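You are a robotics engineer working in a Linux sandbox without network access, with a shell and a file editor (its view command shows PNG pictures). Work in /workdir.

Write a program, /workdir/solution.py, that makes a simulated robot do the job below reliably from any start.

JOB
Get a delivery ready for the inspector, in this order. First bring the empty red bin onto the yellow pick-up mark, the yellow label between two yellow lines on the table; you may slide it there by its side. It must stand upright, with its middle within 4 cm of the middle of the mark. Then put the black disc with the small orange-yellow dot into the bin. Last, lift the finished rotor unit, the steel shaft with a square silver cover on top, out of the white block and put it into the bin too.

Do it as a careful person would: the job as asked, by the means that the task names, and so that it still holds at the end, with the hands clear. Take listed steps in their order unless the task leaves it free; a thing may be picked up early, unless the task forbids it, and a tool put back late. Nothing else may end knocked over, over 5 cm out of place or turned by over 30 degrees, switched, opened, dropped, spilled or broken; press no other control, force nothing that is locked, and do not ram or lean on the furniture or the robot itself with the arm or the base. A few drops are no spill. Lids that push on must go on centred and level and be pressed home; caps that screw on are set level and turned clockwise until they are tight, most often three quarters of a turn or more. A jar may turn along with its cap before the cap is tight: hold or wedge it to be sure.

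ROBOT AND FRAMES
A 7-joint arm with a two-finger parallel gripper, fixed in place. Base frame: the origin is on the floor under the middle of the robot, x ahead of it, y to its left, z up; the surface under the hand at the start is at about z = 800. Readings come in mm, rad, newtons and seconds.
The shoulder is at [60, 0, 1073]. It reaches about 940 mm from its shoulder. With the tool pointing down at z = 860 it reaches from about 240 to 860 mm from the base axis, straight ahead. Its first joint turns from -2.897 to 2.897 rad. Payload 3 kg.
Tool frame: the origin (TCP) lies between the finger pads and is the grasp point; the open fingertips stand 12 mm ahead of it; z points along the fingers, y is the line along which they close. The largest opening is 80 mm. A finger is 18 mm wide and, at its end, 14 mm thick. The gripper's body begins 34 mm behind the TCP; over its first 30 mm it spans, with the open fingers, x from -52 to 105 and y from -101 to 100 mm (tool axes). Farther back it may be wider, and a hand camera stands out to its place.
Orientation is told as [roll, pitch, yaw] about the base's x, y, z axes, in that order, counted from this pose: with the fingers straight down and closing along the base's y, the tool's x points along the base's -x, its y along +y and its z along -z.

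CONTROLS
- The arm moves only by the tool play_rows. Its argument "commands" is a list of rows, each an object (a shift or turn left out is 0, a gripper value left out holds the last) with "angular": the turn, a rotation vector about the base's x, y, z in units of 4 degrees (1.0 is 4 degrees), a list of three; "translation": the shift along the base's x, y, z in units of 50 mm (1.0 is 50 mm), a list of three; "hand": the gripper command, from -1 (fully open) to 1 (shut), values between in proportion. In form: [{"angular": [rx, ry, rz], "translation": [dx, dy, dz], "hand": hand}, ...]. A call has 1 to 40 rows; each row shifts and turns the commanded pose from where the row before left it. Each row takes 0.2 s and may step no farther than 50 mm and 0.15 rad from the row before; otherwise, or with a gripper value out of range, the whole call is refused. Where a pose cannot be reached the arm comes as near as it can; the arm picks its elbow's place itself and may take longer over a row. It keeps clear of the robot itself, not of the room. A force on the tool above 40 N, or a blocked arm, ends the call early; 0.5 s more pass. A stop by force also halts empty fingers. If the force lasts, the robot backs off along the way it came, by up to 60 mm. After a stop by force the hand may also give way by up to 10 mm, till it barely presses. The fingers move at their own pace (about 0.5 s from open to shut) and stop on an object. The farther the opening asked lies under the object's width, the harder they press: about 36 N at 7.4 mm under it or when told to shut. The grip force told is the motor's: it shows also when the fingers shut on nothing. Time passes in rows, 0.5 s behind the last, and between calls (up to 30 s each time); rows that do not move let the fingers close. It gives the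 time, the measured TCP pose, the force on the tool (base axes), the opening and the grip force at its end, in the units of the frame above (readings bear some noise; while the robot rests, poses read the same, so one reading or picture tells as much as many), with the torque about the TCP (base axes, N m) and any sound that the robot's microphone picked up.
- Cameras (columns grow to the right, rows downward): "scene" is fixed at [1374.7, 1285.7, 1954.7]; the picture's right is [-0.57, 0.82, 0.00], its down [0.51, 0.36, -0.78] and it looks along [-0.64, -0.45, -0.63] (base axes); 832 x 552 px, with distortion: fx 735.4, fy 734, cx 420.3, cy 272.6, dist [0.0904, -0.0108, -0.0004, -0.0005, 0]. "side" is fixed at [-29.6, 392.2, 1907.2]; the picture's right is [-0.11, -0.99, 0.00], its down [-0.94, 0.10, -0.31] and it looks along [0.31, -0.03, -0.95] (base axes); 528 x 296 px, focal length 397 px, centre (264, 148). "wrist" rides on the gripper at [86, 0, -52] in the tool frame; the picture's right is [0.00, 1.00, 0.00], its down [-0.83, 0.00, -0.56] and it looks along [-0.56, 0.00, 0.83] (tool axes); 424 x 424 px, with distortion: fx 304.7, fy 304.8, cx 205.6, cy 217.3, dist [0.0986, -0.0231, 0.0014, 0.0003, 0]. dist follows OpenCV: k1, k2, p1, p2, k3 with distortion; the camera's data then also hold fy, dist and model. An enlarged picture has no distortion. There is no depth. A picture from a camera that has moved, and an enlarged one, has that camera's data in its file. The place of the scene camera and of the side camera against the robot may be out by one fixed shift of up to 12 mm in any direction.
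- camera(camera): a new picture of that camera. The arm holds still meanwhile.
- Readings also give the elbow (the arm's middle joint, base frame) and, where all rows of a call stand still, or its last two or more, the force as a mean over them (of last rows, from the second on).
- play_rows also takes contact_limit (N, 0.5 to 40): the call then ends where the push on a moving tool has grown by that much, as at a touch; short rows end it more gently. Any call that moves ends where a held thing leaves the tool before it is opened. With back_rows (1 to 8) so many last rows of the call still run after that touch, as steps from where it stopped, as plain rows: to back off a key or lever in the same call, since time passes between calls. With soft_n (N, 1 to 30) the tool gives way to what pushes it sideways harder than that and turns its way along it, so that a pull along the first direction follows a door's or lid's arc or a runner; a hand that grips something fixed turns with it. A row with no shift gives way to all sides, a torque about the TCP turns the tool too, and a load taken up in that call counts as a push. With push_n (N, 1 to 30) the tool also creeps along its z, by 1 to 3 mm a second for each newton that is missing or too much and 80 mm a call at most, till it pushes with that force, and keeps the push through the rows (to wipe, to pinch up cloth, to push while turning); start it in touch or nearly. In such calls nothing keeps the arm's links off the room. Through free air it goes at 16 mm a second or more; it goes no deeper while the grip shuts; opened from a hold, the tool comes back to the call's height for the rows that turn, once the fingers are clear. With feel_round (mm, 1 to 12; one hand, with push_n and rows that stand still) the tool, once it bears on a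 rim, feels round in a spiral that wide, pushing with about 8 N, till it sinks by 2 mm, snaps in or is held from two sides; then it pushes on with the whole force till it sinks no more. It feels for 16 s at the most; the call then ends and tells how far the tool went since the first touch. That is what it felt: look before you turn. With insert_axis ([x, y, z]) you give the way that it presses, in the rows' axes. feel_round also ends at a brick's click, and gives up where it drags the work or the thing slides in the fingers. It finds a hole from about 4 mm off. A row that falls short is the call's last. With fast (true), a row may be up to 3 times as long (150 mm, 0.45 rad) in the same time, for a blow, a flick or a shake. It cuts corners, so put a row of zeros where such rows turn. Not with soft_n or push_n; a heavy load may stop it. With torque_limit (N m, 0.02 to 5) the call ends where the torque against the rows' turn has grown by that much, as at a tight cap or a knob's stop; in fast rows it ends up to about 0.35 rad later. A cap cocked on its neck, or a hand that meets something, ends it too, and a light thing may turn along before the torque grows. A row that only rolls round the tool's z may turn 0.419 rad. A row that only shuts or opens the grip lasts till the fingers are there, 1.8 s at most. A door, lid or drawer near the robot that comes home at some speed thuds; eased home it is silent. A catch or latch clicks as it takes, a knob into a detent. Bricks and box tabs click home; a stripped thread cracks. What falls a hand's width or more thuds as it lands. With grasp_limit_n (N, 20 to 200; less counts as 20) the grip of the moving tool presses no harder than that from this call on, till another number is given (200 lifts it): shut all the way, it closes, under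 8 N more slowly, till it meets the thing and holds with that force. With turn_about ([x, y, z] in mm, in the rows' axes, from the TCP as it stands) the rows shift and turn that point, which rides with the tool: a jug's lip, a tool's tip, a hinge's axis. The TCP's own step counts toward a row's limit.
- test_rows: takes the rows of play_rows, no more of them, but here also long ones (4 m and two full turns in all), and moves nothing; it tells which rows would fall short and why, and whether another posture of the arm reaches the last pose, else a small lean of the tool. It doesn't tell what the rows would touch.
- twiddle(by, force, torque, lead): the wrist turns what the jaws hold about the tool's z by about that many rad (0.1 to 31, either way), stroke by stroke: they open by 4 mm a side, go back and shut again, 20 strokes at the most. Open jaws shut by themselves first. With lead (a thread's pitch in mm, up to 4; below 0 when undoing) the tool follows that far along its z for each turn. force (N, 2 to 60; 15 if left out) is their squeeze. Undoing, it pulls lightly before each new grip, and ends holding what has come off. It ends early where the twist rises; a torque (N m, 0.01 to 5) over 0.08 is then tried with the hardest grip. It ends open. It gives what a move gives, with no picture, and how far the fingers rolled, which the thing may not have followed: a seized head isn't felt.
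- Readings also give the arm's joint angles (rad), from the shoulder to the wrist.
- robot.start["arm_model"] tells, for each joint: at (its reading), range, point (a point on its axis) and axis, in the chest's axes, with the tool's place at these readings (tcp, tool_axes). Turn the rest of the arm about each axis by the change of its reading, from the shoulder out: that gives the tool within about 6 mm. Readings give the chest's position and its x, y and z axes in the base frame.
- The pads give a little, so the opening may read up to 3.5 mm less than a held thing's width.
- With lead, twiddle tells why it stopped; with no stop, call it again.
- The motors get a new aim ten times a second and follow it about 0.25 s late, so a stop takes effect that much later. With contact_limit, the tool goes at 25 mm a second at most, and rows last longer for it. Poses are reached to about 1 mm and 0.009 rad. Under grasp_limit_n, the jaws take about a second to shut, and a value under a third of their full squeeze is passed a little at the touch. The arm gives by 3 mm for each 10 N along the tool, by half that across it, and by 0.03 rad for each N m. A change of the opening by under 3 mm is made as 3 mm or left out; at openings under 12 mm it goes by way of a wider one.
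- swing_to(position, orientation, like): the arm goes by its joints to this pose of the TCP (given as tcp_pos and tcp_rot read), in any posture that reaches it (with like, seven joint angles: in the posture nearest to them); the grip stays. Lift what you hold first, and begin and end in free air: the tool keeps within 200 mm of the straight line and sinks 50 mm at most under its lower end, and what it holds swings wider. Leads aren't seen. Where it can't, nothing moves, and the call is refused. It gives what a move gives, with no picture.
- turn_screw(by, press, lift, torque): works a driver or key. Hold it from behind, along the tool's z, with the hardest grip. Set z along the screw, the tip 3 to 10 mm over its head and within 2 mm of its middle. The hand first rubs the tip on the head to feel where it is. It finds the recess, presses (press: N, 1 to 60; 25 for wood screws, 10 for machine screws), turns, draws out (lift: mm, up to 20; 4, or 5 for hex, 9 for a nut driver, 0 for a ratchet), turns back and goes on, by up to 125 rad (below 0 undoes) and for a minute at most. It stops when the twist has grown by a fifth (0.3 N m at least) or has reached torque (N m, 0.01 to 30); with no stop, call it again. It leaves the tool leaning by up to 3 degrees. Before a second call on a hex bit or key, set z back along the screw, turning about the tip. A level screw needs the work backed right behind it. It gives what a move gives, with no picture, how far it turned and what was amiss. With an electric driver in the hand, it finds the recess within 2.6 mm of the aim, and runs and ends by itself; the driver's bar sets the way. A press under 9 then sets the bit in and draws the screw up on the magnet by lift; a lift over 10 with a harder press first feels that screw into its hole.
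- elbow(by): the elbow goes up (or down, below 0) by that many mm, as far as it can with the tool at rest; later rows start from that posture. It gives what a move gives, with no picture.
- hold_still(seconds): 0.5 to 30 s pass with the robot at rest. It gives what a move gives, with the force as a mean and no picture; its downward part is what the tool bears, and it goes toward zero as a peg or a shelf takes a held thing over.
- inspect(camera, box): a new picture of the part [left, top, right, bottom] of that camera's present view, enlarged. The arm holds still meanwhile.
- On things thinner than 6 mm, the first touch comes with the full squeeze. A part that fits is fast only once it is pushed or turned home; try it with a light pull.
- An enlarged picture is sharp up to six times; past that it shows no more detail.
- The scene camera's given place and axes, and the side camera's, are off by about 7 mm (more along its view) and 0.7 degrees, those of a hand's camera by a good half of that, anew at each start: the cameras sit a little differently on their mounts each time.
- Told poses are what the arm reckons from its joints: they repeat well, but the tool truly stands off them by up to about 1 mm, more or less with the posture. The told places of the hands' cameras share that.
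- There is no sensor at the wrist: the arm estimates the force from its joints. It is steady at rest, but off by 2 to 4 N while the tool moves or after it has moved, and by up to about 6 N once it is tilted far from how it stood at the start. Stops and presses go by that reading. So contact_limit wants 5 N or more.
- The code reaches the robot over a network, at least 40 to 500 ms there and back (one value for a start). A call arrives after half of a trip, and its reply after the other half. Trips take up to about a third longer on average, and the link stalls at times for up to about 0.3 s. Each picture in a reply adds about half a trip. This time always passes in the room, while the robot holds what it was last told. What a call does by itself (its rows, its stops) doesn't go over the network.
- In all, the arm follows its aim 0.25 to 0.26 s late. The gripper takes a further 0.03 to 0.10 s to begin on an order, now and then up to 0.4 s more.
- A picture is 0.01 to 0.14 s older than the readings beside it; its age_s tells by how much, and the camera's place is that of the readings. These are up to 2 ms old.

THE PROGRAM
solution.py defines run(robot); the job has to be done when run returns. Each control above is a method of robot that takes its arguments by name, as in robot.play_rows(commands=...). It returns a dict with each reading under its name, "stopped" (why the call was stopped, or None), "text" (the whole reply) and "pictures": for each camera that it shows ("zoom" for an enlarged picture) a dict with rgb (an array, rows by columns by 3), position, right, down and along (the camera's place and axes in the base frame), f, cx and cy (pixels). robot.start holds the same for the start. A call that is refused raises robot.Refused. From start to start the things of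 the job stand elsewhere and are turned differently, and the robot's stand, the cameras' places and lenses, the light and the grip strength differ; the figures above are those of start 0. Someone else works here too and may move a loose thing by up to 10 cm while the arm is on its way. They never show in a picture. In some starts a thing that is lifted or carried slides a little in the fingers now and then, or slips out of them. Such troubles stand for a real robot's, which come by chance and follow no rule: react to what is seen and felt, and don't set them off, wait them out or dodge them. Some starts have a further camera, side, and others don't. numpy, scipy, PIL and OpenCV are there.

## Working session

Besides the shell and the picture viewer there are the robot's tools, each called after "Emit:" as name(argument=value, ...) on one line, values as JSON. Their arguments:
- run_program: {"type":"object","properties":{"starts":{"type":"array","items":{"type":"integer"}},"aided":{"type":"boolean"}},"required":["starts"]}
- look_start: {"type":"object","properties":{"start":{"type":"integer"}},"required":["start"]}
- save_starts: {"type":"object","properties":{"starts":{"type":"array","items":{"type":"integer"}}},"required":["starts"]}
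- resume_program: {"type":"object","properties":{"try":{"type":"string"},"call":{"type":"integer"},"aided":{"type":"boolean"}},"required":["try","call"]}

Start 0 reads:
clock: 0.0
tcp_pos: [367.4, 381.1, 1133.2]
tcp_rot: [0.0, 0.002, -0.002]
wrist_force: [0.0, 0.0, 0.0]
ft_torque: [0.0, 0.0, 0.0]
finger_gap: 79.9
finger_force: 0.0
joint angles: [0.874, -0.215, 0.016, 2.147, 0.003, 1.21, 0.89]
elbow: [68.0, 11.0, 1399.1]
chest position: [0.1, -0.0, 1073.1]
chest axes: [[1.0, 0.0004, 0.0], [-0.0004, 1.0, 0.0], [0.0, 0.0, 1.0]]
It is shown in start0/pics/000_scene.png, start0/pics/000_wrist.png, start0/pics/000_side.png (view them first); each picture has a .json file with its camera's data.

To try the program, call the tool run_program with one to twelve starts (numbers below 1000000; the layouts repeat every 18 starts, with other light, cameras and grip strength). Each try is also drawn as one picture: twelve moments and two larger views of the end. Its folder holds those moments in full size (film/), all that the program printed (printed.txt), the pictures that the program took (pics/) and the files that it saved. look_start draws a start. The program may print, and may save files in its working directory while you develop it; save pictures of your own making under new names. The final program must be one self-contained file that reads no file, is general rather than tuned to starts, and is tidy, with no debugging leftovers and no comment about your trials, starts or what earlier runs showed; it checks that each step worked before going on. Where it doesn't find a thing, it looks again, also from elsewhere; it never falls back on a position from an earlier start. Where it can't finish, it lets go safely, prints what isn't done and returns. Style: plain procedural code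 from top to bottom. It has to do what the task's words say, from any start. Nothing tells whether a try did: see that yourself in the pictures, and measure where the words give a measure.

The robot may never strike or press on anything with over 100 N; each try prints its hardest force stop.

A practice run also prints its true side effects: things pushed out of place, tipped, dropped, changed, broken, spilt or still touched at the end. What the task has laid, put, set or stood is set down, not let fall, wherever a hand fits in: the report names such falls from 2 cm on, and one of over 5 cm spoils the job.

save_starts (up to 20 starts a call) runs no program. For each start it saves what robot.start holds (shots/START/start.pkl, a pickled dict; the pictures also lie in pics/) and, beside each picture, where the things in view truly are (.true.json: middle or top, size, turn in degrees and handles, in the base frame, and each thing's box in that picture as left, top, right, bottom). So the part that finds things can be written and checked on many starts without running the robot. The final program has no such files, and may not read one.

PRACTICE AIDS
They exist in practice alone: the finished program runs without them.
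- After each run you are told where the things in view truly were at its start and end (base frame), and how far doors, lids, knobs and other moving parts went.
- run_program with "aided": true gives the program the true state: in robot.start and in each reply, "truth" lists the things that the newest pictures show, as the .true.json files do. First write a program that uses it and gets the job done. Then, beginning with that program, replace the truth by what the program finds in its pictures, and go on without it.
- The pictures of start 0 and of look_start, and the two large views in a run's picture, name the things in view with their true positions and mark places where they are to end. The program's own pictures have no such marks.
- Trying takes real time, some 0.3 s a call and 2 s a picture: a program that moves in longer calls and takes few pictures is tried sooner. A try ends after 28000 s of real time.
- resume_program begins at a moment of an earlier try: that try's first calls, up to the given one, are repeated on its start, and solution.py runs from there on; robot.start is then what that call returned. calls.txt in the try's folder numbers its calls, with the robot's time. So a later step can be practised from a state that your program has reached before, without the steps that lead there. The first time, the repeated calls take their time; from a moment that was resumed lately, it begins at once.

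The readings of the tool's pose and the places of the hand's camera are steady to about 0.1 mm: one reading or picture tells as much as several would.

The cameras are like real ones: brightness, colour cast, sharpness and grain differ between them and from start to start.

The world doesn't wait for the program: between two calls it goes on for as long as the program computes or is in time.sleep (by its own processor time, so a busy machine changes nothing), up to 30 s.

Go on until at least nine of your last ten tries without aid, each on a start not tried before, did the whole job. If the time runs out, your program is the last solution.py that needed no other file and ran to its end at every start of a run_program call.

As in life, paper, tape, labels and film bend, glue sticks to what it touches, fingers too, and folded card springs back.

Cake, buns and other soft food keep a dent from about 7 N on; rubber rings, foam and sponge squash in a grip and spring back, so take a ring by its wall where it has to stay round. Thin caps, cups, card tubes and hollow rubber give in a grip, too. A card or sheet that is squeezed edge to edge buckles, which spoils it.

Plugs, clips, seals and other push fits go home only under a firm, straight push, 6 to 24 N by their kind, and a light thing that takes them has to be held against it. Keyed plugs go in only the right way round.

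```bash
cd /workdir; ls -laR . | head -50; for f in start0/pics/*.json; do echo $f; cat $f; echo; done; nproc; free -g; python3 -V; python3 -c "import cv2, scipy, numpy; print(cv2.__version__, scipy.__version__, numpy.__version__)"
```

```text
.:
total 16
drwxr-xr-x  4 agent agent 4096 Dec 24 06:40 .
drwxr-xr-x 22 root  root  4096 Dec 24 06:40 ..
drwxr-xr-x  2 agent agent 4096 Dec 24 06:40 pics
drwxr-xr-x  3 agent agent 4096 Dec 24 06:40 start0

./pics:
total 8
drwxr-xr-x 2 agent agent 4096 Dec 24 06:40 .
drwxr-xr-x 4 agent agent 4096 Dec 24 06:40 ..

./start0:
total 12
drwxr-xr-x 3 agent agent 4096 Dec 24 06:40 .
drwxr-xr-x 4 agent agent 4096 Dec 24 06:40 ..
drwxr-xr-x 2 agent agent 4096 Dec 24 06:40 pics

./start0/pics:
total 1008
drwxr-xr-x 2 agent agent   4096 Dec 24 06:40 .
drwxr-xr-x 3 agent agent   4096 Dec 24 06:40 ..
-rw-r--r-- 1 agent agent    277 Jan  1  1970 000_scene.json
-rw-r--r-- 1 agent agent 524453 Jan  1  1970 000_scene.png
-rw-r--r-- 1 agent agent    197 Jan  1  1970 000_side.json
-rw-r--r-- 1 agent agent 228583 Jan  1  1970 000_side.png
-rw-r--r-- 1 agent agent    272 Jan  1  1970 000_wrist.json
-rw-r--r-- 1 agent agent 249964 Jan  1  1970 000_wrist.png
start0/pics/000_scene.json
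{"position": [1374.7, 1285.7, 1954.7], "right": [-0.5737, 0.8191, 0.0], "down": [0.5136, 0.3598, -0.7789], "along": [-0.638, -0.4469, -0.6271], "f": 735.4, "cx": 420.3, "cy": 272.6, "fy": 734.0, "dist": [0.0904, -0.0108, -0.0004, -0.0005, 0], "model": "radial", "age_s": 0.079}
start0/pics/000_side.json
{"position": [-29.6, 392.2, 1907.2], "right": [-0.1066, -0.9943, 0.0], "down": [-0.9448, 0.1013, -0.3115], "along": [0.3098, -0.0332, -0.9502], "f": 397.3, "cx": 264.0, "cy": 148.0, "age_s": 0.115}
start0/pics/000_wrist.json
{"position": [281.5, 381.7, 1185.3], "right": [0.0002, 1.0, -0.0016], "down": [0.8274, 0.0007, 0.5617], "along": [0.5617, -0.0014, -0.8274], "f": 304.7, "cx": 205.6, "cy": 217.3, "fy": 304.8, "dist": [0.0986, -0.0231, 0.0014, 0.0003, 0], "model": "radial", "age_s": 0.052}
2
               total        used        free      shared  buff/cache   available
Mem:               3           0           3           0           0           3
Swap:              0           0           0
Python 3.13.15
4.12.0 1.16.1 2.3.5
```

View /workdir/start0/pics/000_scene.png

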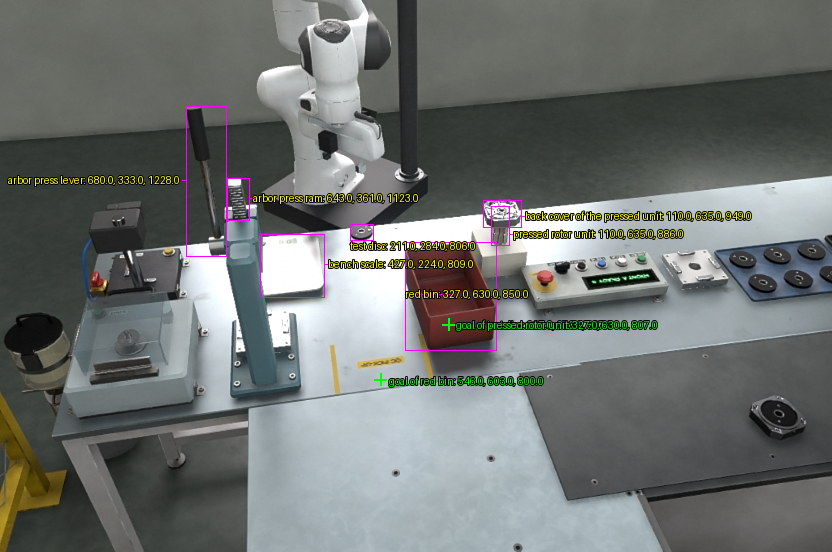

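View /workdir/start0/pics/000_wrist.png

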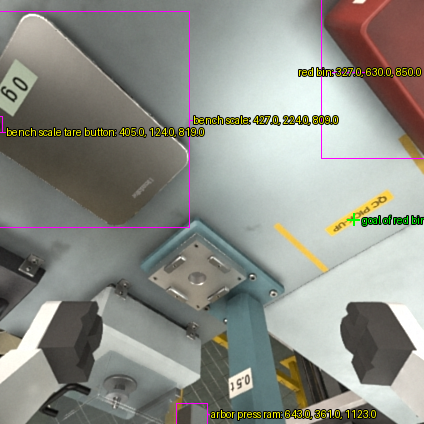

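View /workdir/start0/pics/000_side.png

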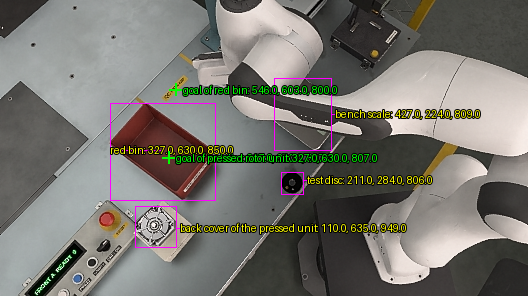

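Emit:
save_starts(starts=[0,1,2,3,4,5,6,7,8,9,10,11,12,13,14,15,16,17])

```text
shots/0: start.pkl, pics/000_scene.true.json, pics/000_wrist.true.json, pics/000_side.true.json
shots/1: start.pkl, pics/000_scene.true.json, pics/000_wrist.true.json, pics/000_side.true.json
shots/2: start.pkl, pics/000_scene.true.json, pics/000_wrist.true.json, pics/000_side.true.json
shots/3: start.pkl, pics/000_scene.true.json, pics/000_wrist.true.json, pics/000_side.true.json
shots/4: start.pkl, pics/000_scene.true.json, pics/000_wrist.true.json, pics/000_side.true.json
shots/5: start.pkl, pics/000_scene.true.json, pics/000_wrist.true.json, pics/000_side.true.json
shots/6: start.pkl, pics/000_scene.true.json, pics/000_wrist.true.json, pics/000_side.true.json
shots/7: start.pkl, pics/000_scene.true.json, pics/000_wrist.true.json, pics/000_side.true.json
shots/8: start.pkl, pics/000_scene.true.json, pics/000_wrist.true.json, pics/000_side.true.json
shots/9: start.pkl, pics/000_scene.true.json, pics/000_wrist.true.json, pics/000_side.true.json
shots/10: start.pkl, pics/000_scene.true.json, pics/000_wrist.true.json, pics/000_side.true.json
shots/11: start.pkl, pics/000_scene.true.json, pics/000_wrist.true.json, pics/000_side.true.json
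shots/12: start.pkl, pics/000_scene.true.json, pics/000_wrist.true.json, pics/000_side.true.json
shots/13: start.pkl, pics/000_scene.true.json, pics/000_wrist.true.json, pics/000_side.true.json
shots/14: start.pkl, pics/000_scene.true.json, pics/000_wrist.true.json, pics/000_side.true.json
shots/15: start.pkl, pics/000_scene.true.json, pics/000_wrist.true.json, pics/000_side.true.json
shots/16: start.pkl, pics/000_scene.true.json, pics/000_wrist.true.json, pics/000_side.true.json
shots/17: start.pkl, pics/000_scene.true.json, pics/000_wrist.true.json, pics/000_side.true.json
```

```bash
cd /workdir; ls -R shots/0; for c in scene wrist side; do cat shots/0/pics/000_$c.true.json; echo; done; python3 -c "
import pickle
d=pickle.load(open('shots/0/start.pkl','rb'))
for k,v in d.items():
    if k=='pictures':
        for c,p in v.items(): print(c,{a:(b if a!='rgb' else b.shape) for a,b in p.items()})
    else: print(k,repr(v))
"
```

```text
shots/0:
pics
start.pkl

shots/0/pics:
000_scene.json
000_scene.png
000_scene.true.json
000_side.json
000_side.png
000_side.true.json
000_wrist.json
000_wrist.png
000_wrist.true.json
{"time_s": 0.0, "things": [{"name": "red bin", "centre": [327.0, 630.0, 850.0], "size": [150.0, 235.0, 100.0], "yaw": -42.0, "tilt": 0, "foot_top_z": [800.0, 900.0], "box": [405, 242, 496, 350]}, {"name": "yellow pick-up mark", "top": [546.0, 603.0, 800.0], "size": [196.0, 170.0], "yaw": -45.0}, {"name": "test disc", "centre": [211.0, 284.0, 806.0], "size": [59.0, 59.0, 12.0], "yaw": 129.0, "tilt": 0, "foot_top_z": [800.0, 811.0], "box": [350, 224, 373, 240]}, {"name": "pressed rotor unit", "centre": [110.0, 635.0, 886.0], "size": [59.0, 59.0, 160.0], "yaw": -45.0, "tilt": 0, "foot_top_z": [806.0, 966.0], "box": [491, 206, 509, 245]}, {"name": "arbor press ram",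 "centre": [643.0, 361.0, 1123.0], "moves": "slides", "axis": [0.0, 0.0, -1.0], "now": 0.0, "shut_open": [0.0, 39.0], "box": [227, 178, 249, 220]}, {"name": "arbor press lever", "centre": [680.0, 333.0, 1228.0], "handles": [[664.0, 318.0, 1312.0]], "moves": "turns", "axis": [0.71, -0.71, 0.0], "pivot": [702.0, 356.0, 1106.0], "now": -0.0, "shut_open": [0.0, 90.0], "box": [186, 106, 226, 256]}, {"name": "bench scale", "centre": [427.0, 224.0, 809.0], "size": [170.0, 220.0, 18.0], "yaw": -45.0, "tilt": 0, "foot_top_z": [800.0, 818.0], "box": [260, 234, 324, 297]}, {"name": "back cover of the pressed unit", "centre": [110.0, 635.0, 949.0], "moves": "turns", "axis": [0.0, 0.0, 1.0], "pivot": [110.0, 635.0, 958.0], "now": 0.0, "shut_open": [0.0, 360.0], "box": [483, 200, 521, 227]}, {"name": "bench scale tare button", "centre": [405.0, 124.0, 819.0], "handles": [[405.0, 124.0, 821.0]], "moves": "slides", "axis": [0.0, 0.0, -1.0], "now": -0.0, "shut_open": [0.0, 2.0]}]}
{"time_s": 0.0, "things": [{"name": "red bin", "centre": [327.0, 630.0, 850.0], "size": [150.0, 235.0, 100.0], "yaw": -42.0, "tilt": 0, "foot_top_z": [800.0, 900.0], "box": [321, -8, 431, 158]}, {"name": "yellow pick-up mark", "top": [546.0, 603.0, 800.0], "size": [196.0, 170.0], "yaw": -45.0}, {"name": "test disc", "centre": [211.0, 284.0, 806.0], "size": [59.0, 59.0, 12.0], "yaw": 129.0, "tilt": 0, "foot_top_z": [800.0, 811.0]}, {"name": "pressed rotor unit", "centre": [110.0, 635.0, 886.0], "size": [59.0, 59.0, 160.0], "yaw": -45.0, "tilt": 0, "foot_top_z": [806.0, 966.0]}, {"name": "arbor press ram", "centre": [643.0, 361.0, 1123.0], "moves": "slides", "axis": [0.0, 0.0, -1.0], "now": 0.0, "shut_open": [0.0, 39.0], "box": [176, 403, 207, 437]}, {"name": "arbor press lever", "centre": [680.0, 333.0, 1228.0],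 "handles": [[664.0, 318.0, 1312.0]], "moves": "turns", "axis": [0.71, -0.71, 0.0], "pivot": [702.0, 356.0, 1106.0], "now": -0.0, "shut_open": [0.0, 90.0]}, {"name": "bench scale", "centre": [427.0, 224.0, 809.0], "size": [170.0, 220.0, 18.0], "yaw": -45.0, "tilt": 0, "foot_top_z": [800.0, 818.0], "box": [-19, 11, 189, 227]}, {"name": "back cover of the pressed unit", "centre": [110.0, 635.0, 949.0], "moves": "turns", "axis": [0.0, 0.0, 1.0], "pivot": [110.0, 635.0, 958.0], "now": 0.0, "shut_open": [0.0, 360.0]}, {"name": "bench scale tare button", "centre": [405.0, 124.0, 819.0], "handles": [[405.0, 124.0, 821.0]], "moves": "slides", "axis": [0.0, 0.0, -1.0], "now": -0.0, "shut_open": [0.0, 2.0], "box": [-15, 116, 2, 132]}]}
{"time_s": 0.0, "things": [{"name": "red bin", "centre": [327.0, 630.0, 850.0], "size": [150.0, 235.0, 100.0], "yaw": -42.0, "tilt": 0, "foot_top_z": [800.0, 900.0], "box": [110, 103, 215, 200]}, {"name": "yellow pick-up mark", "top": [546.0, 603.0, 800.0], "size": [196.0, 170.0], "yaw": -45.0}, {"name": "test disc", "centre": [211.0, 284.0, 806.0], "size": [59.0, 59.0, 12.0], "yaw": 129.0, "tilt": 0, "foot_top_z": [800.0, 811.0], "box": [281, 172, 303, 194]}, {"name": "pressed rotor unit", "centre": [110.0, 635.0, 886.0], "size": [59.0, 59.0, 160.0], "yaw": -45.0, "tilt": 0, "foot_top_z": [806.0, 966.0]}, {"name": "arbor press ram", "centre": [643.0, 361.0, 1123.0], "moves": "slides", "axis": [0.0, 0.0, -1.0], "now": 0.0, "shut_open": [0.0, 39.0]}, {"name": "arbor press lever", "centre": [680.0, 333.0, 1228.0], "handles": [[664.0, 318.0, 1312.0]], "moves": "turns", "axis": [0.71, -0.71, 0.0], "pivot": [702.0, 356.0, 1106.0], "now": -0.0, "shut_open": [0.0, 90.0]}, {"name": "bench scale", "centre": [427.0, 224.0, 809.0], "size": [170.0, 220.0, 18.0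], "yaw": -45.0, "tilt": 0, "foot_top_z": [800.0, 818.0], "box": [274, 78, 331, 150]}, {"name": "back cover of the pressed unit", "centre": [110.0, 635.0, 949.0], "moves": "turns", "axis": [0.0, 0.0, 1.0], "pivot": [110.0, 635.0, 958.0], "now": 0.0, "shut_open": [0.0, 360.0], "box": [135, 206, 176, 247]}, {"name": "bench scale tare button", "centre": [405.0, 124.0, 819.0], "handles": [[405.0, 124.0, 821.0]], "moves": "slides", "axis": [0.0, 0.0, -1.0], "now": -0.0, "shut_open": [0.0, 2.0]}]}
stopped None
text 'clock: 0.0\ntcp_pos: [367.4, 381.1, 1133.2]\ntcp_rot: [0.0, 0.002, -0.002]\nwrist_force: [0.0, 0.0, 0.0]\nft_torque: [0.0, 0.0, 0.0]\nfinger_gap: 79.9\nfinger_force: 0.0\njoint angles: [0.874, -0.215, 0.016, 2.147, 0.003, 1.21, 0.89]\nelbow: [68.0, 11.0, 1399.1]\nchest position: [0.1, -0.0, 1073.1]\nchest axes: [[1.0, 0.0004, 0.0], [-0.0004, 1.0, 0.0], [0.0, 0.0, 1.0]]'
clock 0.0
tcp_pos [367.4, 381.1, 1133.2]
tcp_rot [0.0, 0.002, -0.002]
wrist_force [0.0, 0.0, 0.0]
ft_torque [0.0, 0.0, 0.0]
finger_gap 79.9
finger_force 0.0
joint angles [0.874, -0.215, 0.016, 2.147, 0.003, 1.21, 0.89]
elbow [68.0, 11.0, 1399.1]
chest position [0.1, -0.0, 1073.1]
chest axes [[1.0, 0.0004, 0.0], [-0.0004, 1.0, 0.0], [0.0, 0.0, 1.0]]
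scene {'position': array([1374.7, 1285.7, 1954.7]), 'right': array([-0.5737,  0.8191,  0.    ]), 'down': array([ 0.5136,  0.3598, -0.7789]), 'along': array([-0.638 , -0.4469, -0.6271]), 'f': 735.4, 'cx': 420.3, 'cy': 272.6, 'fy': 734.0, 'dist': array([ 0.0904, -0.0108, -0.0004, -0.0005,  0.    ]), 'model': 'radial', 'age_s': 0.079, 'rgb': (552, 832, 3)}
wrist {'position': array([ 281.5,  381.7, 1185.3]), 'right': array([ 2.0e-04,  1.0e+00, -1.6e-03]), 'down': array([8.274e-01, 7.000e-04, 5.617e-01]), 'along': array([ 0.5617, -0.0014, -0.8274]), 'f': 304.7, 'cx': 205.6, 'cy': 217.3, 'fy': 304.8, 'dist': array([ 0.0986, -0.0231,  0.0014,  0.0003,  0.    ]), 'model': 'radial', 'age_s': 0.052, 'rgb': (424, 424, 3)}
side {'position': array([ -29.6,  392.2, 1907.2]), 'right': array([-0.1066, -0.9943,  0.    ]), 'down': array([-0.9448,  0.1013, -0.3115]), 'along': array([ 0.3098, -0.0332, -0.9502]), 'f': 397.3, 'cx': 264.0, 'cy': 148.0, 'age_s': 0.115, 'rgb': (296, 528, 3)}
arm_model {'at': [0.87493, -0.21415, 0.01501, 2.14728, 0.00419, 1.20969, 0.88942], 'range': [[-2.86234, 2.86234], [-1.72788, 1.72788], [-2.86234, 2.86234], [0.10472, 3.03687], [-2.86234, 2.86234], [-0.57596, 3.12414], [-3.64774, 2.07694]], 'point': [[60.0, 0.0, 0.0], [60.0, 0.0, 0.0], [16.9, -51.6, 308.8], [67.7, 11.1, 326.3], [312.3, 312.7, 267.3], [312.3, 312.7, 267.3], [367.7, 380.9, 160.2]], 'axis': [[0.0, 0.0, 1.0], [-0.7675, 0.641, 0.0], [-0.1363, -0.1632, 0.9771], [-0.7769, 0.6297, -0.0032], [0.5896, 0.7257, -0.3545], [-0.7759, 0.6308, 0.0007], [-0.0013, -0.0005, -1.0]], 'slides': [False, False, False, False, False, False, False], 'tcp': [367.5, 380.8, 60.2], 'tool_axes': [[-1.0, 0.0013, 0.0013], [0.0013, 1.0, -0.0005], [-0.0013, -0.0005, -1.0]]}
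```

```bash
cd /workdir; cat > lst.py <<'E'
import pickle,json,sys,os
import numpy as np
for s in sorted(int(x) for x in os.listdir('shots')):
    d=pickle.load(open(f'shots/{s}/start.pkl','rb'))
    t=json.load(open(f'shots/{s}/pics/000_scene.true.json'))['things']
    T={x['name']:x for x in t}
    print(s,'tcp',d['tcp_pos'],d['tcp_rot'],'chest',d['chest position'],[k for k in ('scene','wrist','side') if k in d], d['scene']['position'], d['scene']['rgb'].shape, d['wrist']['rgb'].shape, d['wrist']['f'])
    for n in T:
        x=T[n]
        if 'size' in x or 'ram' in n or 'lever' in n: print('     ',n,x.get('centre',x.get('top')),x.get('size'),x.get('yaw'))
E
python3 lst.py
```

```text
Traceback (most recent call last):
  File "/workdir/lst.py", line 7, in <module>
    print(s,'tcp',d['tcp_pos'],d['tcp_rot'],'chest',d['chest position'],[k for k in ('scene','wrist','side') if k in d], d['scene']['position'], d['scene']['rgb'].shape, d['wrist']['rgb'].shape, d['wrist']['f'])
                                                                                                                         ~^^^^^^^^^
KeyError: 'scene'
```

```bash
cd /workdir; mkdir -p v; python3 -c "
from PIL import Image
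for k in range(3):
    W=Image.new('RGB',(832*2,552*3))
    for i in range(6):
        im=Image.open(f'shots/{k*6+i}/pics/000_scene.png').convert('RGB')
        W.paste(im,((i%2)*832,(i//2)*552))
    W.save(f'v/m{k}.png')
"
```

```text
(no output)
```

View /workdir/v/m0.png

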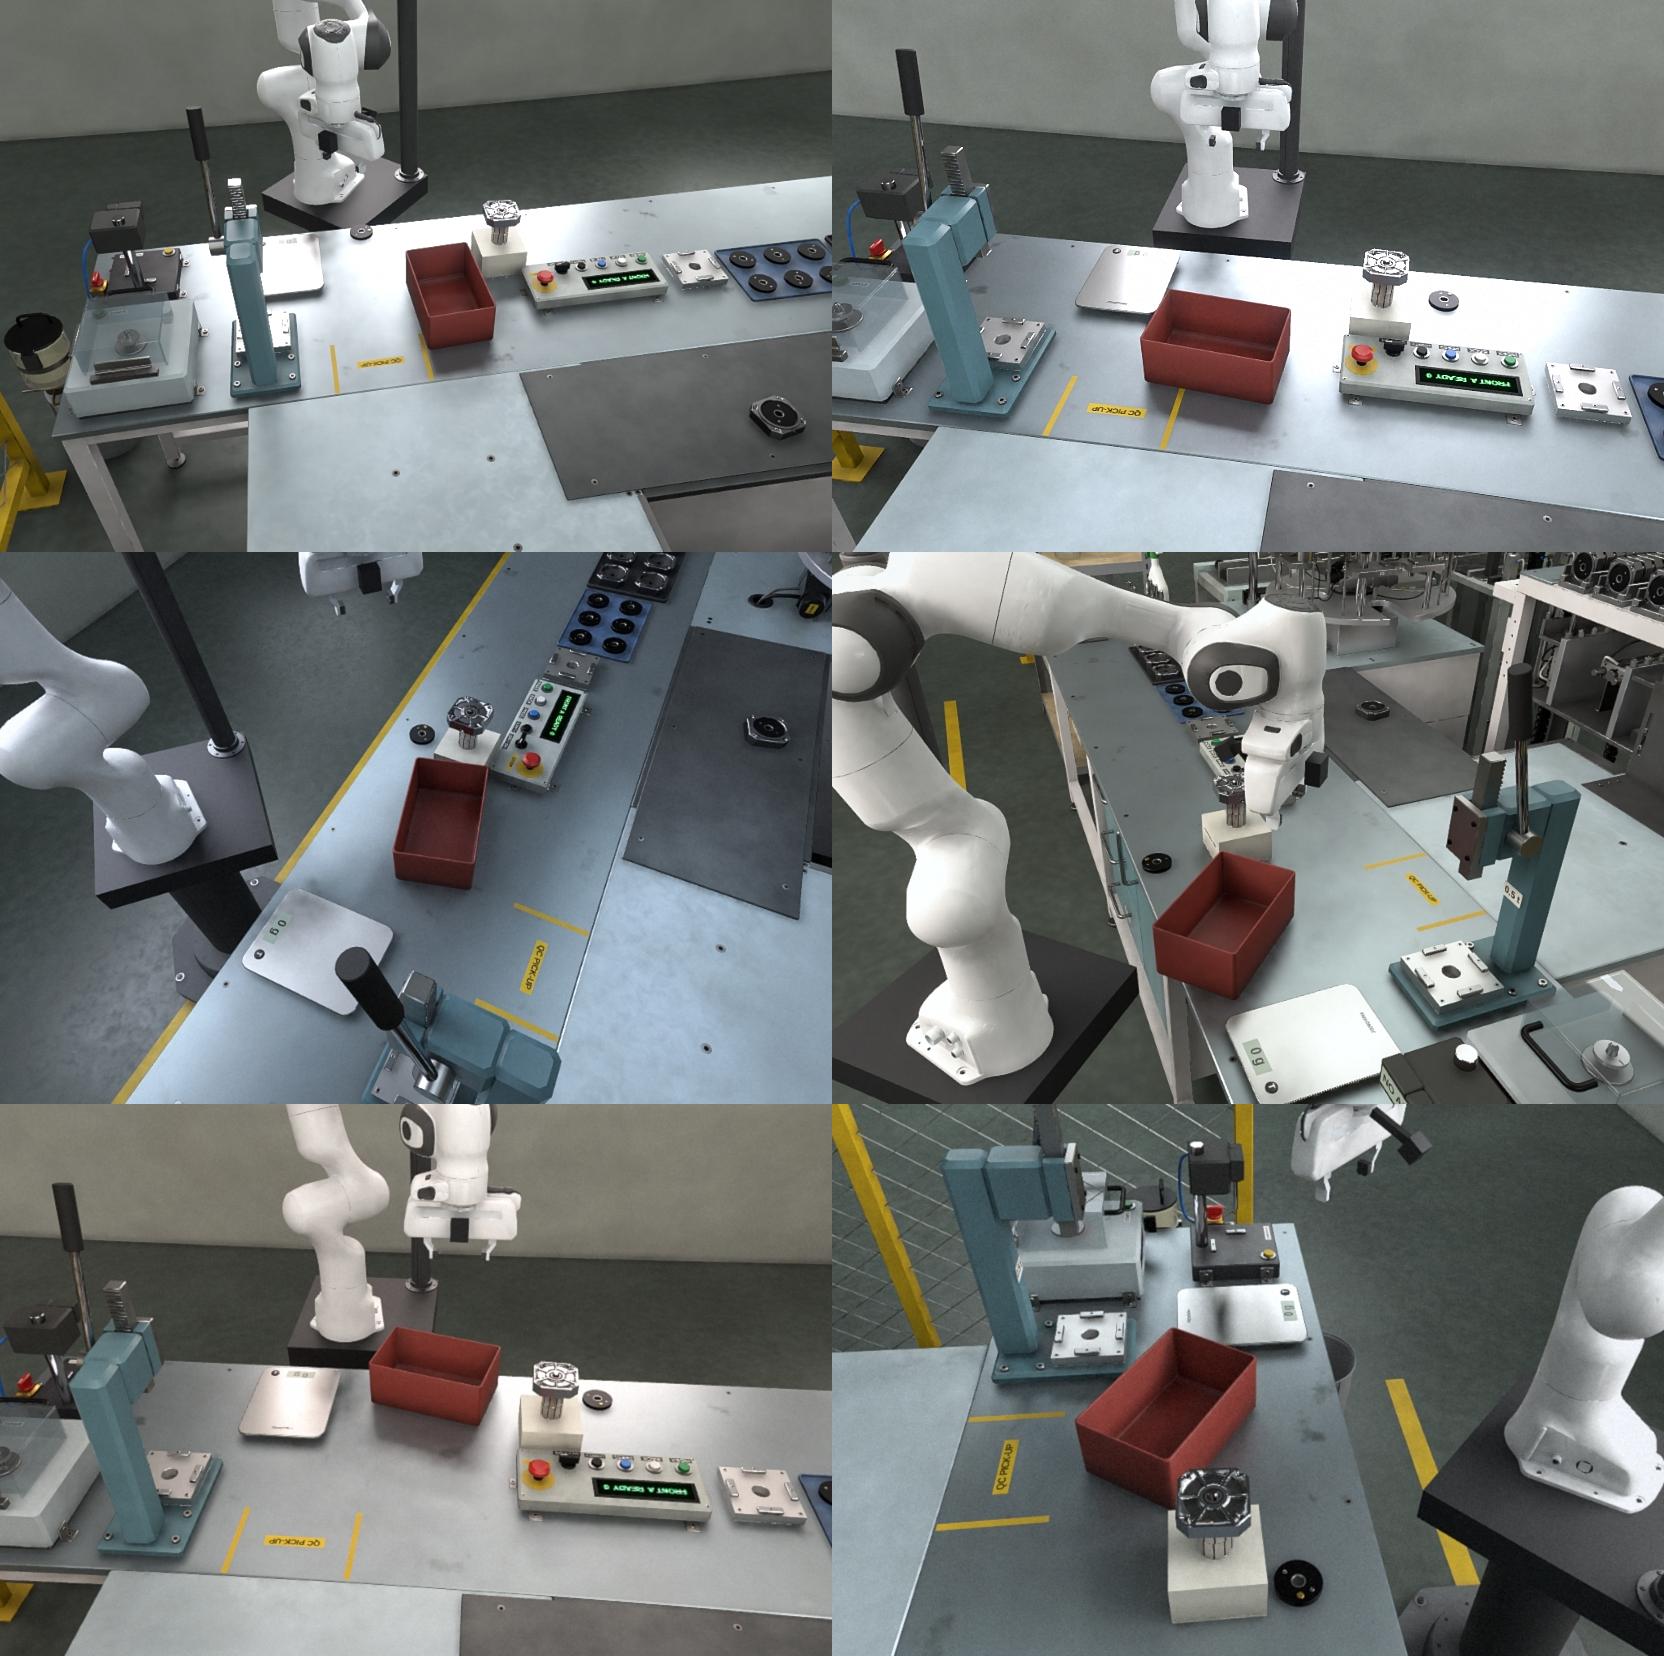

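```bash
cd /workdir; cat > lst.py <<'E'
import pickle,json,sys,os
import numpy as np
for s in sorted(int(x) for x in os.listdir('shots')):
    d=pickle.load(open(f'shots/{s}/start.pkl','rb'))
    P=d['pictures']
    T={}
    for c in P:
        for x in json.load(open(f'shots/{s}/pics/000_{c}.true.json'))['things']: T[x['name']]=x
    print(s,'tcp',d['tcp_pos'],d['tcp_rot'],'chest',d['chest position'],list(P), P['scene']['position'], P['scene']['rgb'].shape, P['wrist']['rgb'].shape, P['wrist']['f'])
    m=T['yellow pick-up mark']; o=np.array(m['top'][:2]); a=np.radians(m['yaw']); R=np.array([[np.cos(a),np.sin(a)],[-np.sin(a),np.cos(a)]])
    print('    mark',m['top'],m['yaw'],'robot in mark frame',(R@(-o)).round())
    out=''
    for n in ['red bin','test disc','pressed rotor unit','bench scale','arbor press ram']:
        if n in T:
            x=T[n]; out+=f" | {n.split()[-1]} {(R@(np.array(x['centre'][:2])-o)).round()} {x['centre'][2]} y{x.get('yaw',m['yaw'])-m['yaw']} r{np.hypot(*x['centre'][:2]):.0f}"
    print('    ',out, [n for n in T if n not in ['red bin','test disc','pressed rotor unit','bench scale','arbor press ram','yellow pick-up mark','arbor press lever','back cover of the pressed unit','bench scale tare button']])
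E
python3 lst.py
```

```text
0 tcp [367.4, 381.1, 1133.2] [0.0, 0.002, -0.002] chest [0.1, -0.0, 1073.1] ['scene', 'wrist', 'side'] [1374.7 1285.7 1954.7] (552, 832, 3) (424, 424, 3) 304.7
    mark [546.0, 603.0, 800.0] -45.0 robot in mark frame [  40. -812.]
      | bin [-174. -136.] 850.0 y3.0 r710 | disc [ -11. -462.] 806.0 y174.0 r354 | unit [-331. -286.] 886.0 y0.0 r644 | scale [ 184. -352.] 809.0 y0.0 r482 | ram [ 240. -103.] 1123.0 y0.0 r737 []
1 tcp [393.3, 124.7, 1111.6] [0.0, 0.0, 0.0] chest [0.1, 0.0, 1073.0] ['scene', 'wrist', 'side'] [1650.7  356.5 1730.4] (552, 832, 3) (424, 424, 3) 304.7
    mark [812.0, -10.0, 800.0] -90.0 robot in mark frame [ -10. -812.]
      | bin [-150. -136.] 850.0 y84.0 r690 | disc [-563. -390.] 806.0 y236.0 r696 | unit [-434. -285.] 886.0 y0.0 r676 | scale [  81. -352.] 809.0 y0.0 r469 ['white unit stand']
2 tcp [25.9, 510.0, 1163.8] [0.0, 0.0, 0.001] chest [-0.2, 0.1, 1073.2] ['scene', 'wrist', 'side'] [ 872.2  310.8 1716.9] (552, 832, 3) (424, 424, 3) 304.7
    mark [616.0, 603.0, 800.0] -45.0 robot in mark frame [  -9. -862.]
      | bin [-183. -255.] 850.0 y-75.0 r631 | disc [-424. -412.] 806.0 y181.0 r612 | unit [-384. -285.] 886.0 y0.0 r688 ['white unit stand', 'press power switch']
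3 tcp [423.8, 258.0, 1122.8] [0.0, 0.0, 0.0] chest [0.0, -0.0, 1072.9] ['scene', 'wrist', 'side'] [ 742.3 -583.6 1666.4] (552, 832, 3) (424, 424, 3) 304.7
    mark [581.0, 567.0, 800.0] -45.0 robot in mark frame [ -10. -812.]
      | bin [  13. -392.] 850.0 y223.0 r421 | disc [-255. -450.] 806.0 y-128.0 r437 | unit [-245. -285.] 886.0 y0.0 r577 | scale [ 270. -352.] 809.0 y0.0 r538 | ram [ 240. -101.] 1123.0 y0.0 r753 []
4 tcp [390.7, 287.9, 1127.9] [0.0, 0.002, -0.002] chest [0.2, -0.1, 1073.1] ['scene', 'wrist', 'side'] [1614.   323.8 1754.2] (552, 832, 3) (424, 424, 3) 304.7
    mark [812.0, 40.0, 800.0] -90.0 robot in mark frame [  40. -812.]
      | bin [-206. -416.] 850.0 y75.0 r466 | disc [-540. -416.] 806.0 y103.0 r702 | unit [-432. -285.] 886.0 y0.0 r707 ['white unit stand', 'red emergency stop', 'press power switch']
5 tcp [394.9, 139.6, 1133.6] [0.0, 0.0, -0.002] chest [0.2, -0.1, 1073.2] ['scene', 'wrist', 'side'] [ -80.2  903.7 1575.6] (552, 832, 3) (424, 424, 3) 304.7
    mark [617.0, 602.0, 800.0] -45.0 robot in mark frame [ -11. -862.]
      | bin [  34. -235.] 850.0 y56.0 r629 | disc [-226. -383.] 806.0 y179.0 r525 | unit [-209. -285.] 886.0 y0.0 r610 | scale [ 307. -352.] 809.0 y0.0 r601 | ram [ 239. -102.] 1123.0 y0.0 r800 ['gauge measure button', 'gauge probe']
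6 tcp [220.4, 431.1, 1202.0] [0.0, 0.0, 0.001] chest [0.1, -0.1, 1073.0] ['scene', 'wrist', 'side'] [ 703.4  -93.  1533.4] (552, 832, 3) (424, 424, 3) 304.7
    mark [581.0, 638.0, 800.0] -45.0 robot in mark frame [  40. -862.]
      | bin [ -22. -136.] 850.0 y-100.0 r728 | disc [-337. -405.] 806.0 y-62.0 r593 | unit [-230. -285.] 886.0 y0.0 r637 ['white unit stand']
7 tcp [202.5, 521.1, 1150.5] [0.0, 0.0, 0.0] chest [-0.1, 0.0, 1073.1] ['scene', 'wrist', 'side'] [ 975.9  176.3 1988.3] (552, 832, 3) (424, 424, 3) 304.7
    mark [581.0, 638.0, 800.0] -45.0 robot in mark frame [  40. -862.]
      | bin [ -79. -345.] 850.0 y17.0 r531 | disc [-253. -260.] 806.0 y38.0 r669 | unit [-372. -286.] 886.0 y0.0 r709 ['white unit stand', 'red emergency stop', 'press power switch']
8 tcp [-37.5, 483.8, 1114.4] [0.0, 0.0, 0.0] chest [0.2, -0.0, 1073.1] ['scene', 'wrist', 'side'] [ 872.5  694.6 1608.9] (552, 832, 3) (424, 424, 3) 304.7
    mark [510.0, 567.0, 800.0] -45.0 robot in mark frame [  40. -762.]
      | bin [ -90. -214.] 850.0 y168.0 r563 | disc [-291. -394.] 806.0 y-80.0 r495 | unit [-345. -284.] 886.0 y0.0 r613 ['white unit stand', 'press power switch', 'red emergency stop', 'counter reset button', 'press button']
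9 tcp [207.0, 403.2, 1122.8] [0.0, 0.0, 0.002] chest [0.0, -0.1, 1072.8] ['scene', 'wrist', 'side'] [ 689.9 -263.6 1461.7] (552, 832, 3) (424, 424, 3) 304.7
    mark [616.0, 603.0, 800.0] -45.0 robot in mark frame [  -9. -862.]
      | bin [ -38. -308.] 850.0 y-91.0 r554 | disc [ -74. -457.] 806.0 y191.0 r410 | unit [-274. -313.] 886.0 y0.0 r610 ['white unit stand']
10 tcp [104.6, 455.9, 1121.4] [0.0, 0.0, 0.0] chest [0.1, 0.0, 1073.0] ['scene', 'wrist', 'side'] [ 587.  1348.7 1947.2] (552, 832, 3) (424, 424, 3) 304.7
    mark [581.0, 638.0, 800.0] -45.0 robot in mark frame [  40. -862.]
      | bin [-100. -337.] 850.0 y17.0 r544 | disc [-261. -271.] 806.0 y-15.0 r663 | unit [-371. -285.] 886.0 y0.0 r709 ['white unit stand']
11 tcp [-35.7, 412.0, 1144.8] [0.002, 0.0, 0.0] chest [0.0, -0.0, 1073.1] ['scene', 'wrist', 'side'] [ 742.6  450.3 1782.4] (552, 832, 3) (424, 424, 3) 304.7
    mark [546.0, 673.0, 800.0] -45.0 robot in mark frame [  90. -862.]
      | bin [-233. -101.] 850.0 y-78.0 r826 | disc [-129. -431.] 806.0 y-26.0 r483 | unit [-415. -285.] 886.0 y0.0 r767 []
12 tcp [341.8, 357.7, 1182.7] [-0.002, 0.0, 0.004] chest [-0.1, -0.1, 1072.9] ['scene', 'wrist', 'side'] [ 746.2  -76.5 1612.3] (552, 832, 3) (424, 424, 3) 304.7
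    mark [581.0, 567.0, 800.0] -45.0 robot in mark frame [ -10. -812.]
      | bin [-76. -86.] 850.0 y96.0 r729 | disc [-385. -455.] 806.0 y-4.0 r518 | unit [-356. -285.] 886.0 y0.0 r630 | scale [ 159. -351.] 809.0 y0.0 r490 | ram [ 240. -101.] 1123.0 y0.0 r753 []
13 tcp [386.8, -15.1, 1191.5] [0.0, 0.0, 0.0] chest [-0.1, -0.0, 1072.8] ['scene', 'wrist', 'side'] [  50.1  678.2 1743.4] (552, 832, 3) (424, 424, 3) 304.7
    mark [812.0, 40.0, 800.0] -90.0 robot in mark frame [  40. -812.]
      | bin [-132.  -18.] 850.0 y92.0 r812 | disc [-500. -433.] 806.0 y-19.0 r660 | unit [-402. -285.] 886.0 y0.0 r688 | scale [ 113. -352.] 809.0 y0.0 r466 | ram [ 240. -102.] 1123.0 y0.0 r738 []
14 tcp [346.0, -162.4, 1131.4] [0.0, 0.0, 0.0] chest [0.2, 0.2, 1073.1] ['scene', 'wrist', 'side'] [ 140.2  773.8 1537.9] (552, 832, 3) (424, 424, 3) 304.7
    mark [762.0, 90.0, 800.0] -90.0 robot in mark frame [  90. -762.]
      | bin [   3. -152.] 850.0 y60.0 r616 | disc [-318. -423.] 806.0 y49.0 r530 | unit [-241. -285.] 886.0 y0.0 r581 | scale [ 274. -352.] 809.0 y0.0 r449 | ram [ 240. -102.] 1123.0 y0.0 r677 ['gauge probe', 'gauge measure button']
15 tcp [465.5, 144.5, 1135.3] [0.0, 0.0, 0.0] chest [-0.1, -0.2, 1073.0] ['scene', 'wrist', 'side'] [ 620.1 -545.  1769.9] (552, 832, 3) (424, 424, 3) 304.7
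    mark [511.0, 638.0, 800.0] -45.0 robot in mark frame [  90. -812.]
      | bin [ 114. -334.] 850.0 y-12.0 r479 | disc [-187. -467.] 806.0 y80.0 r443 | unit [-197. -286.] 886.0 y0.0 r600 | scale [ 319. -353.] 809.0 y0.0 r514 | ram [ 240. -103.] 1123.0 y0.0 r726 ['gauge probe', 'gauge measure button', 'gauge air valve', 'balancer start button', 'balancer lid', 'balancer power switch', 'balancer spindle']
16 tcp [-104.7, 473.8, 1136.1] [0.002, 0.0, 0.0] chest [-0.1, -0.1, 1072.8] ['scene', 'wrist', 'side'] [ 936.8  365.4 1626. ] (552, 832, 3) (424, 424, 3) 304.7
    mark [581.0, 638.0, 800.0] -45.0 robot in mark frame [  40. -862.]
      | bin [-43. -77.] 850.0 y170.0 r789 | disc [-217. -370.] 806.0 y-18.0 r555 | unit [-342. -285.] 886.0 y0.0 r692 ['white unit stand']
17 tcp [342.1, 427.5, 1120.3] [0.0, 0.0, 0.0] chest [0.1, 0.1, 1073.0] ['scene', 'wrist', 'side'] [ 853.5 1041.4 1416.1] (552, 832, 3) (424, 424, 3) 304.7
    mark [511.0, 638.0, 800.0] -45.0 robot in mark frame [  90. -812.]
      | bin [  54. -120.] 850.0 y183.0 r694 | disc [-159. -234.] 806.0 y71.0 r630 | unit [-275. -230.] 886.0 y0.0 r687 | scale [ 240. -296.] 809.0 y0.0 r538 | ram [ 240. -103.] 1123.0 y0.0 r726 ['white unit stand']
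```

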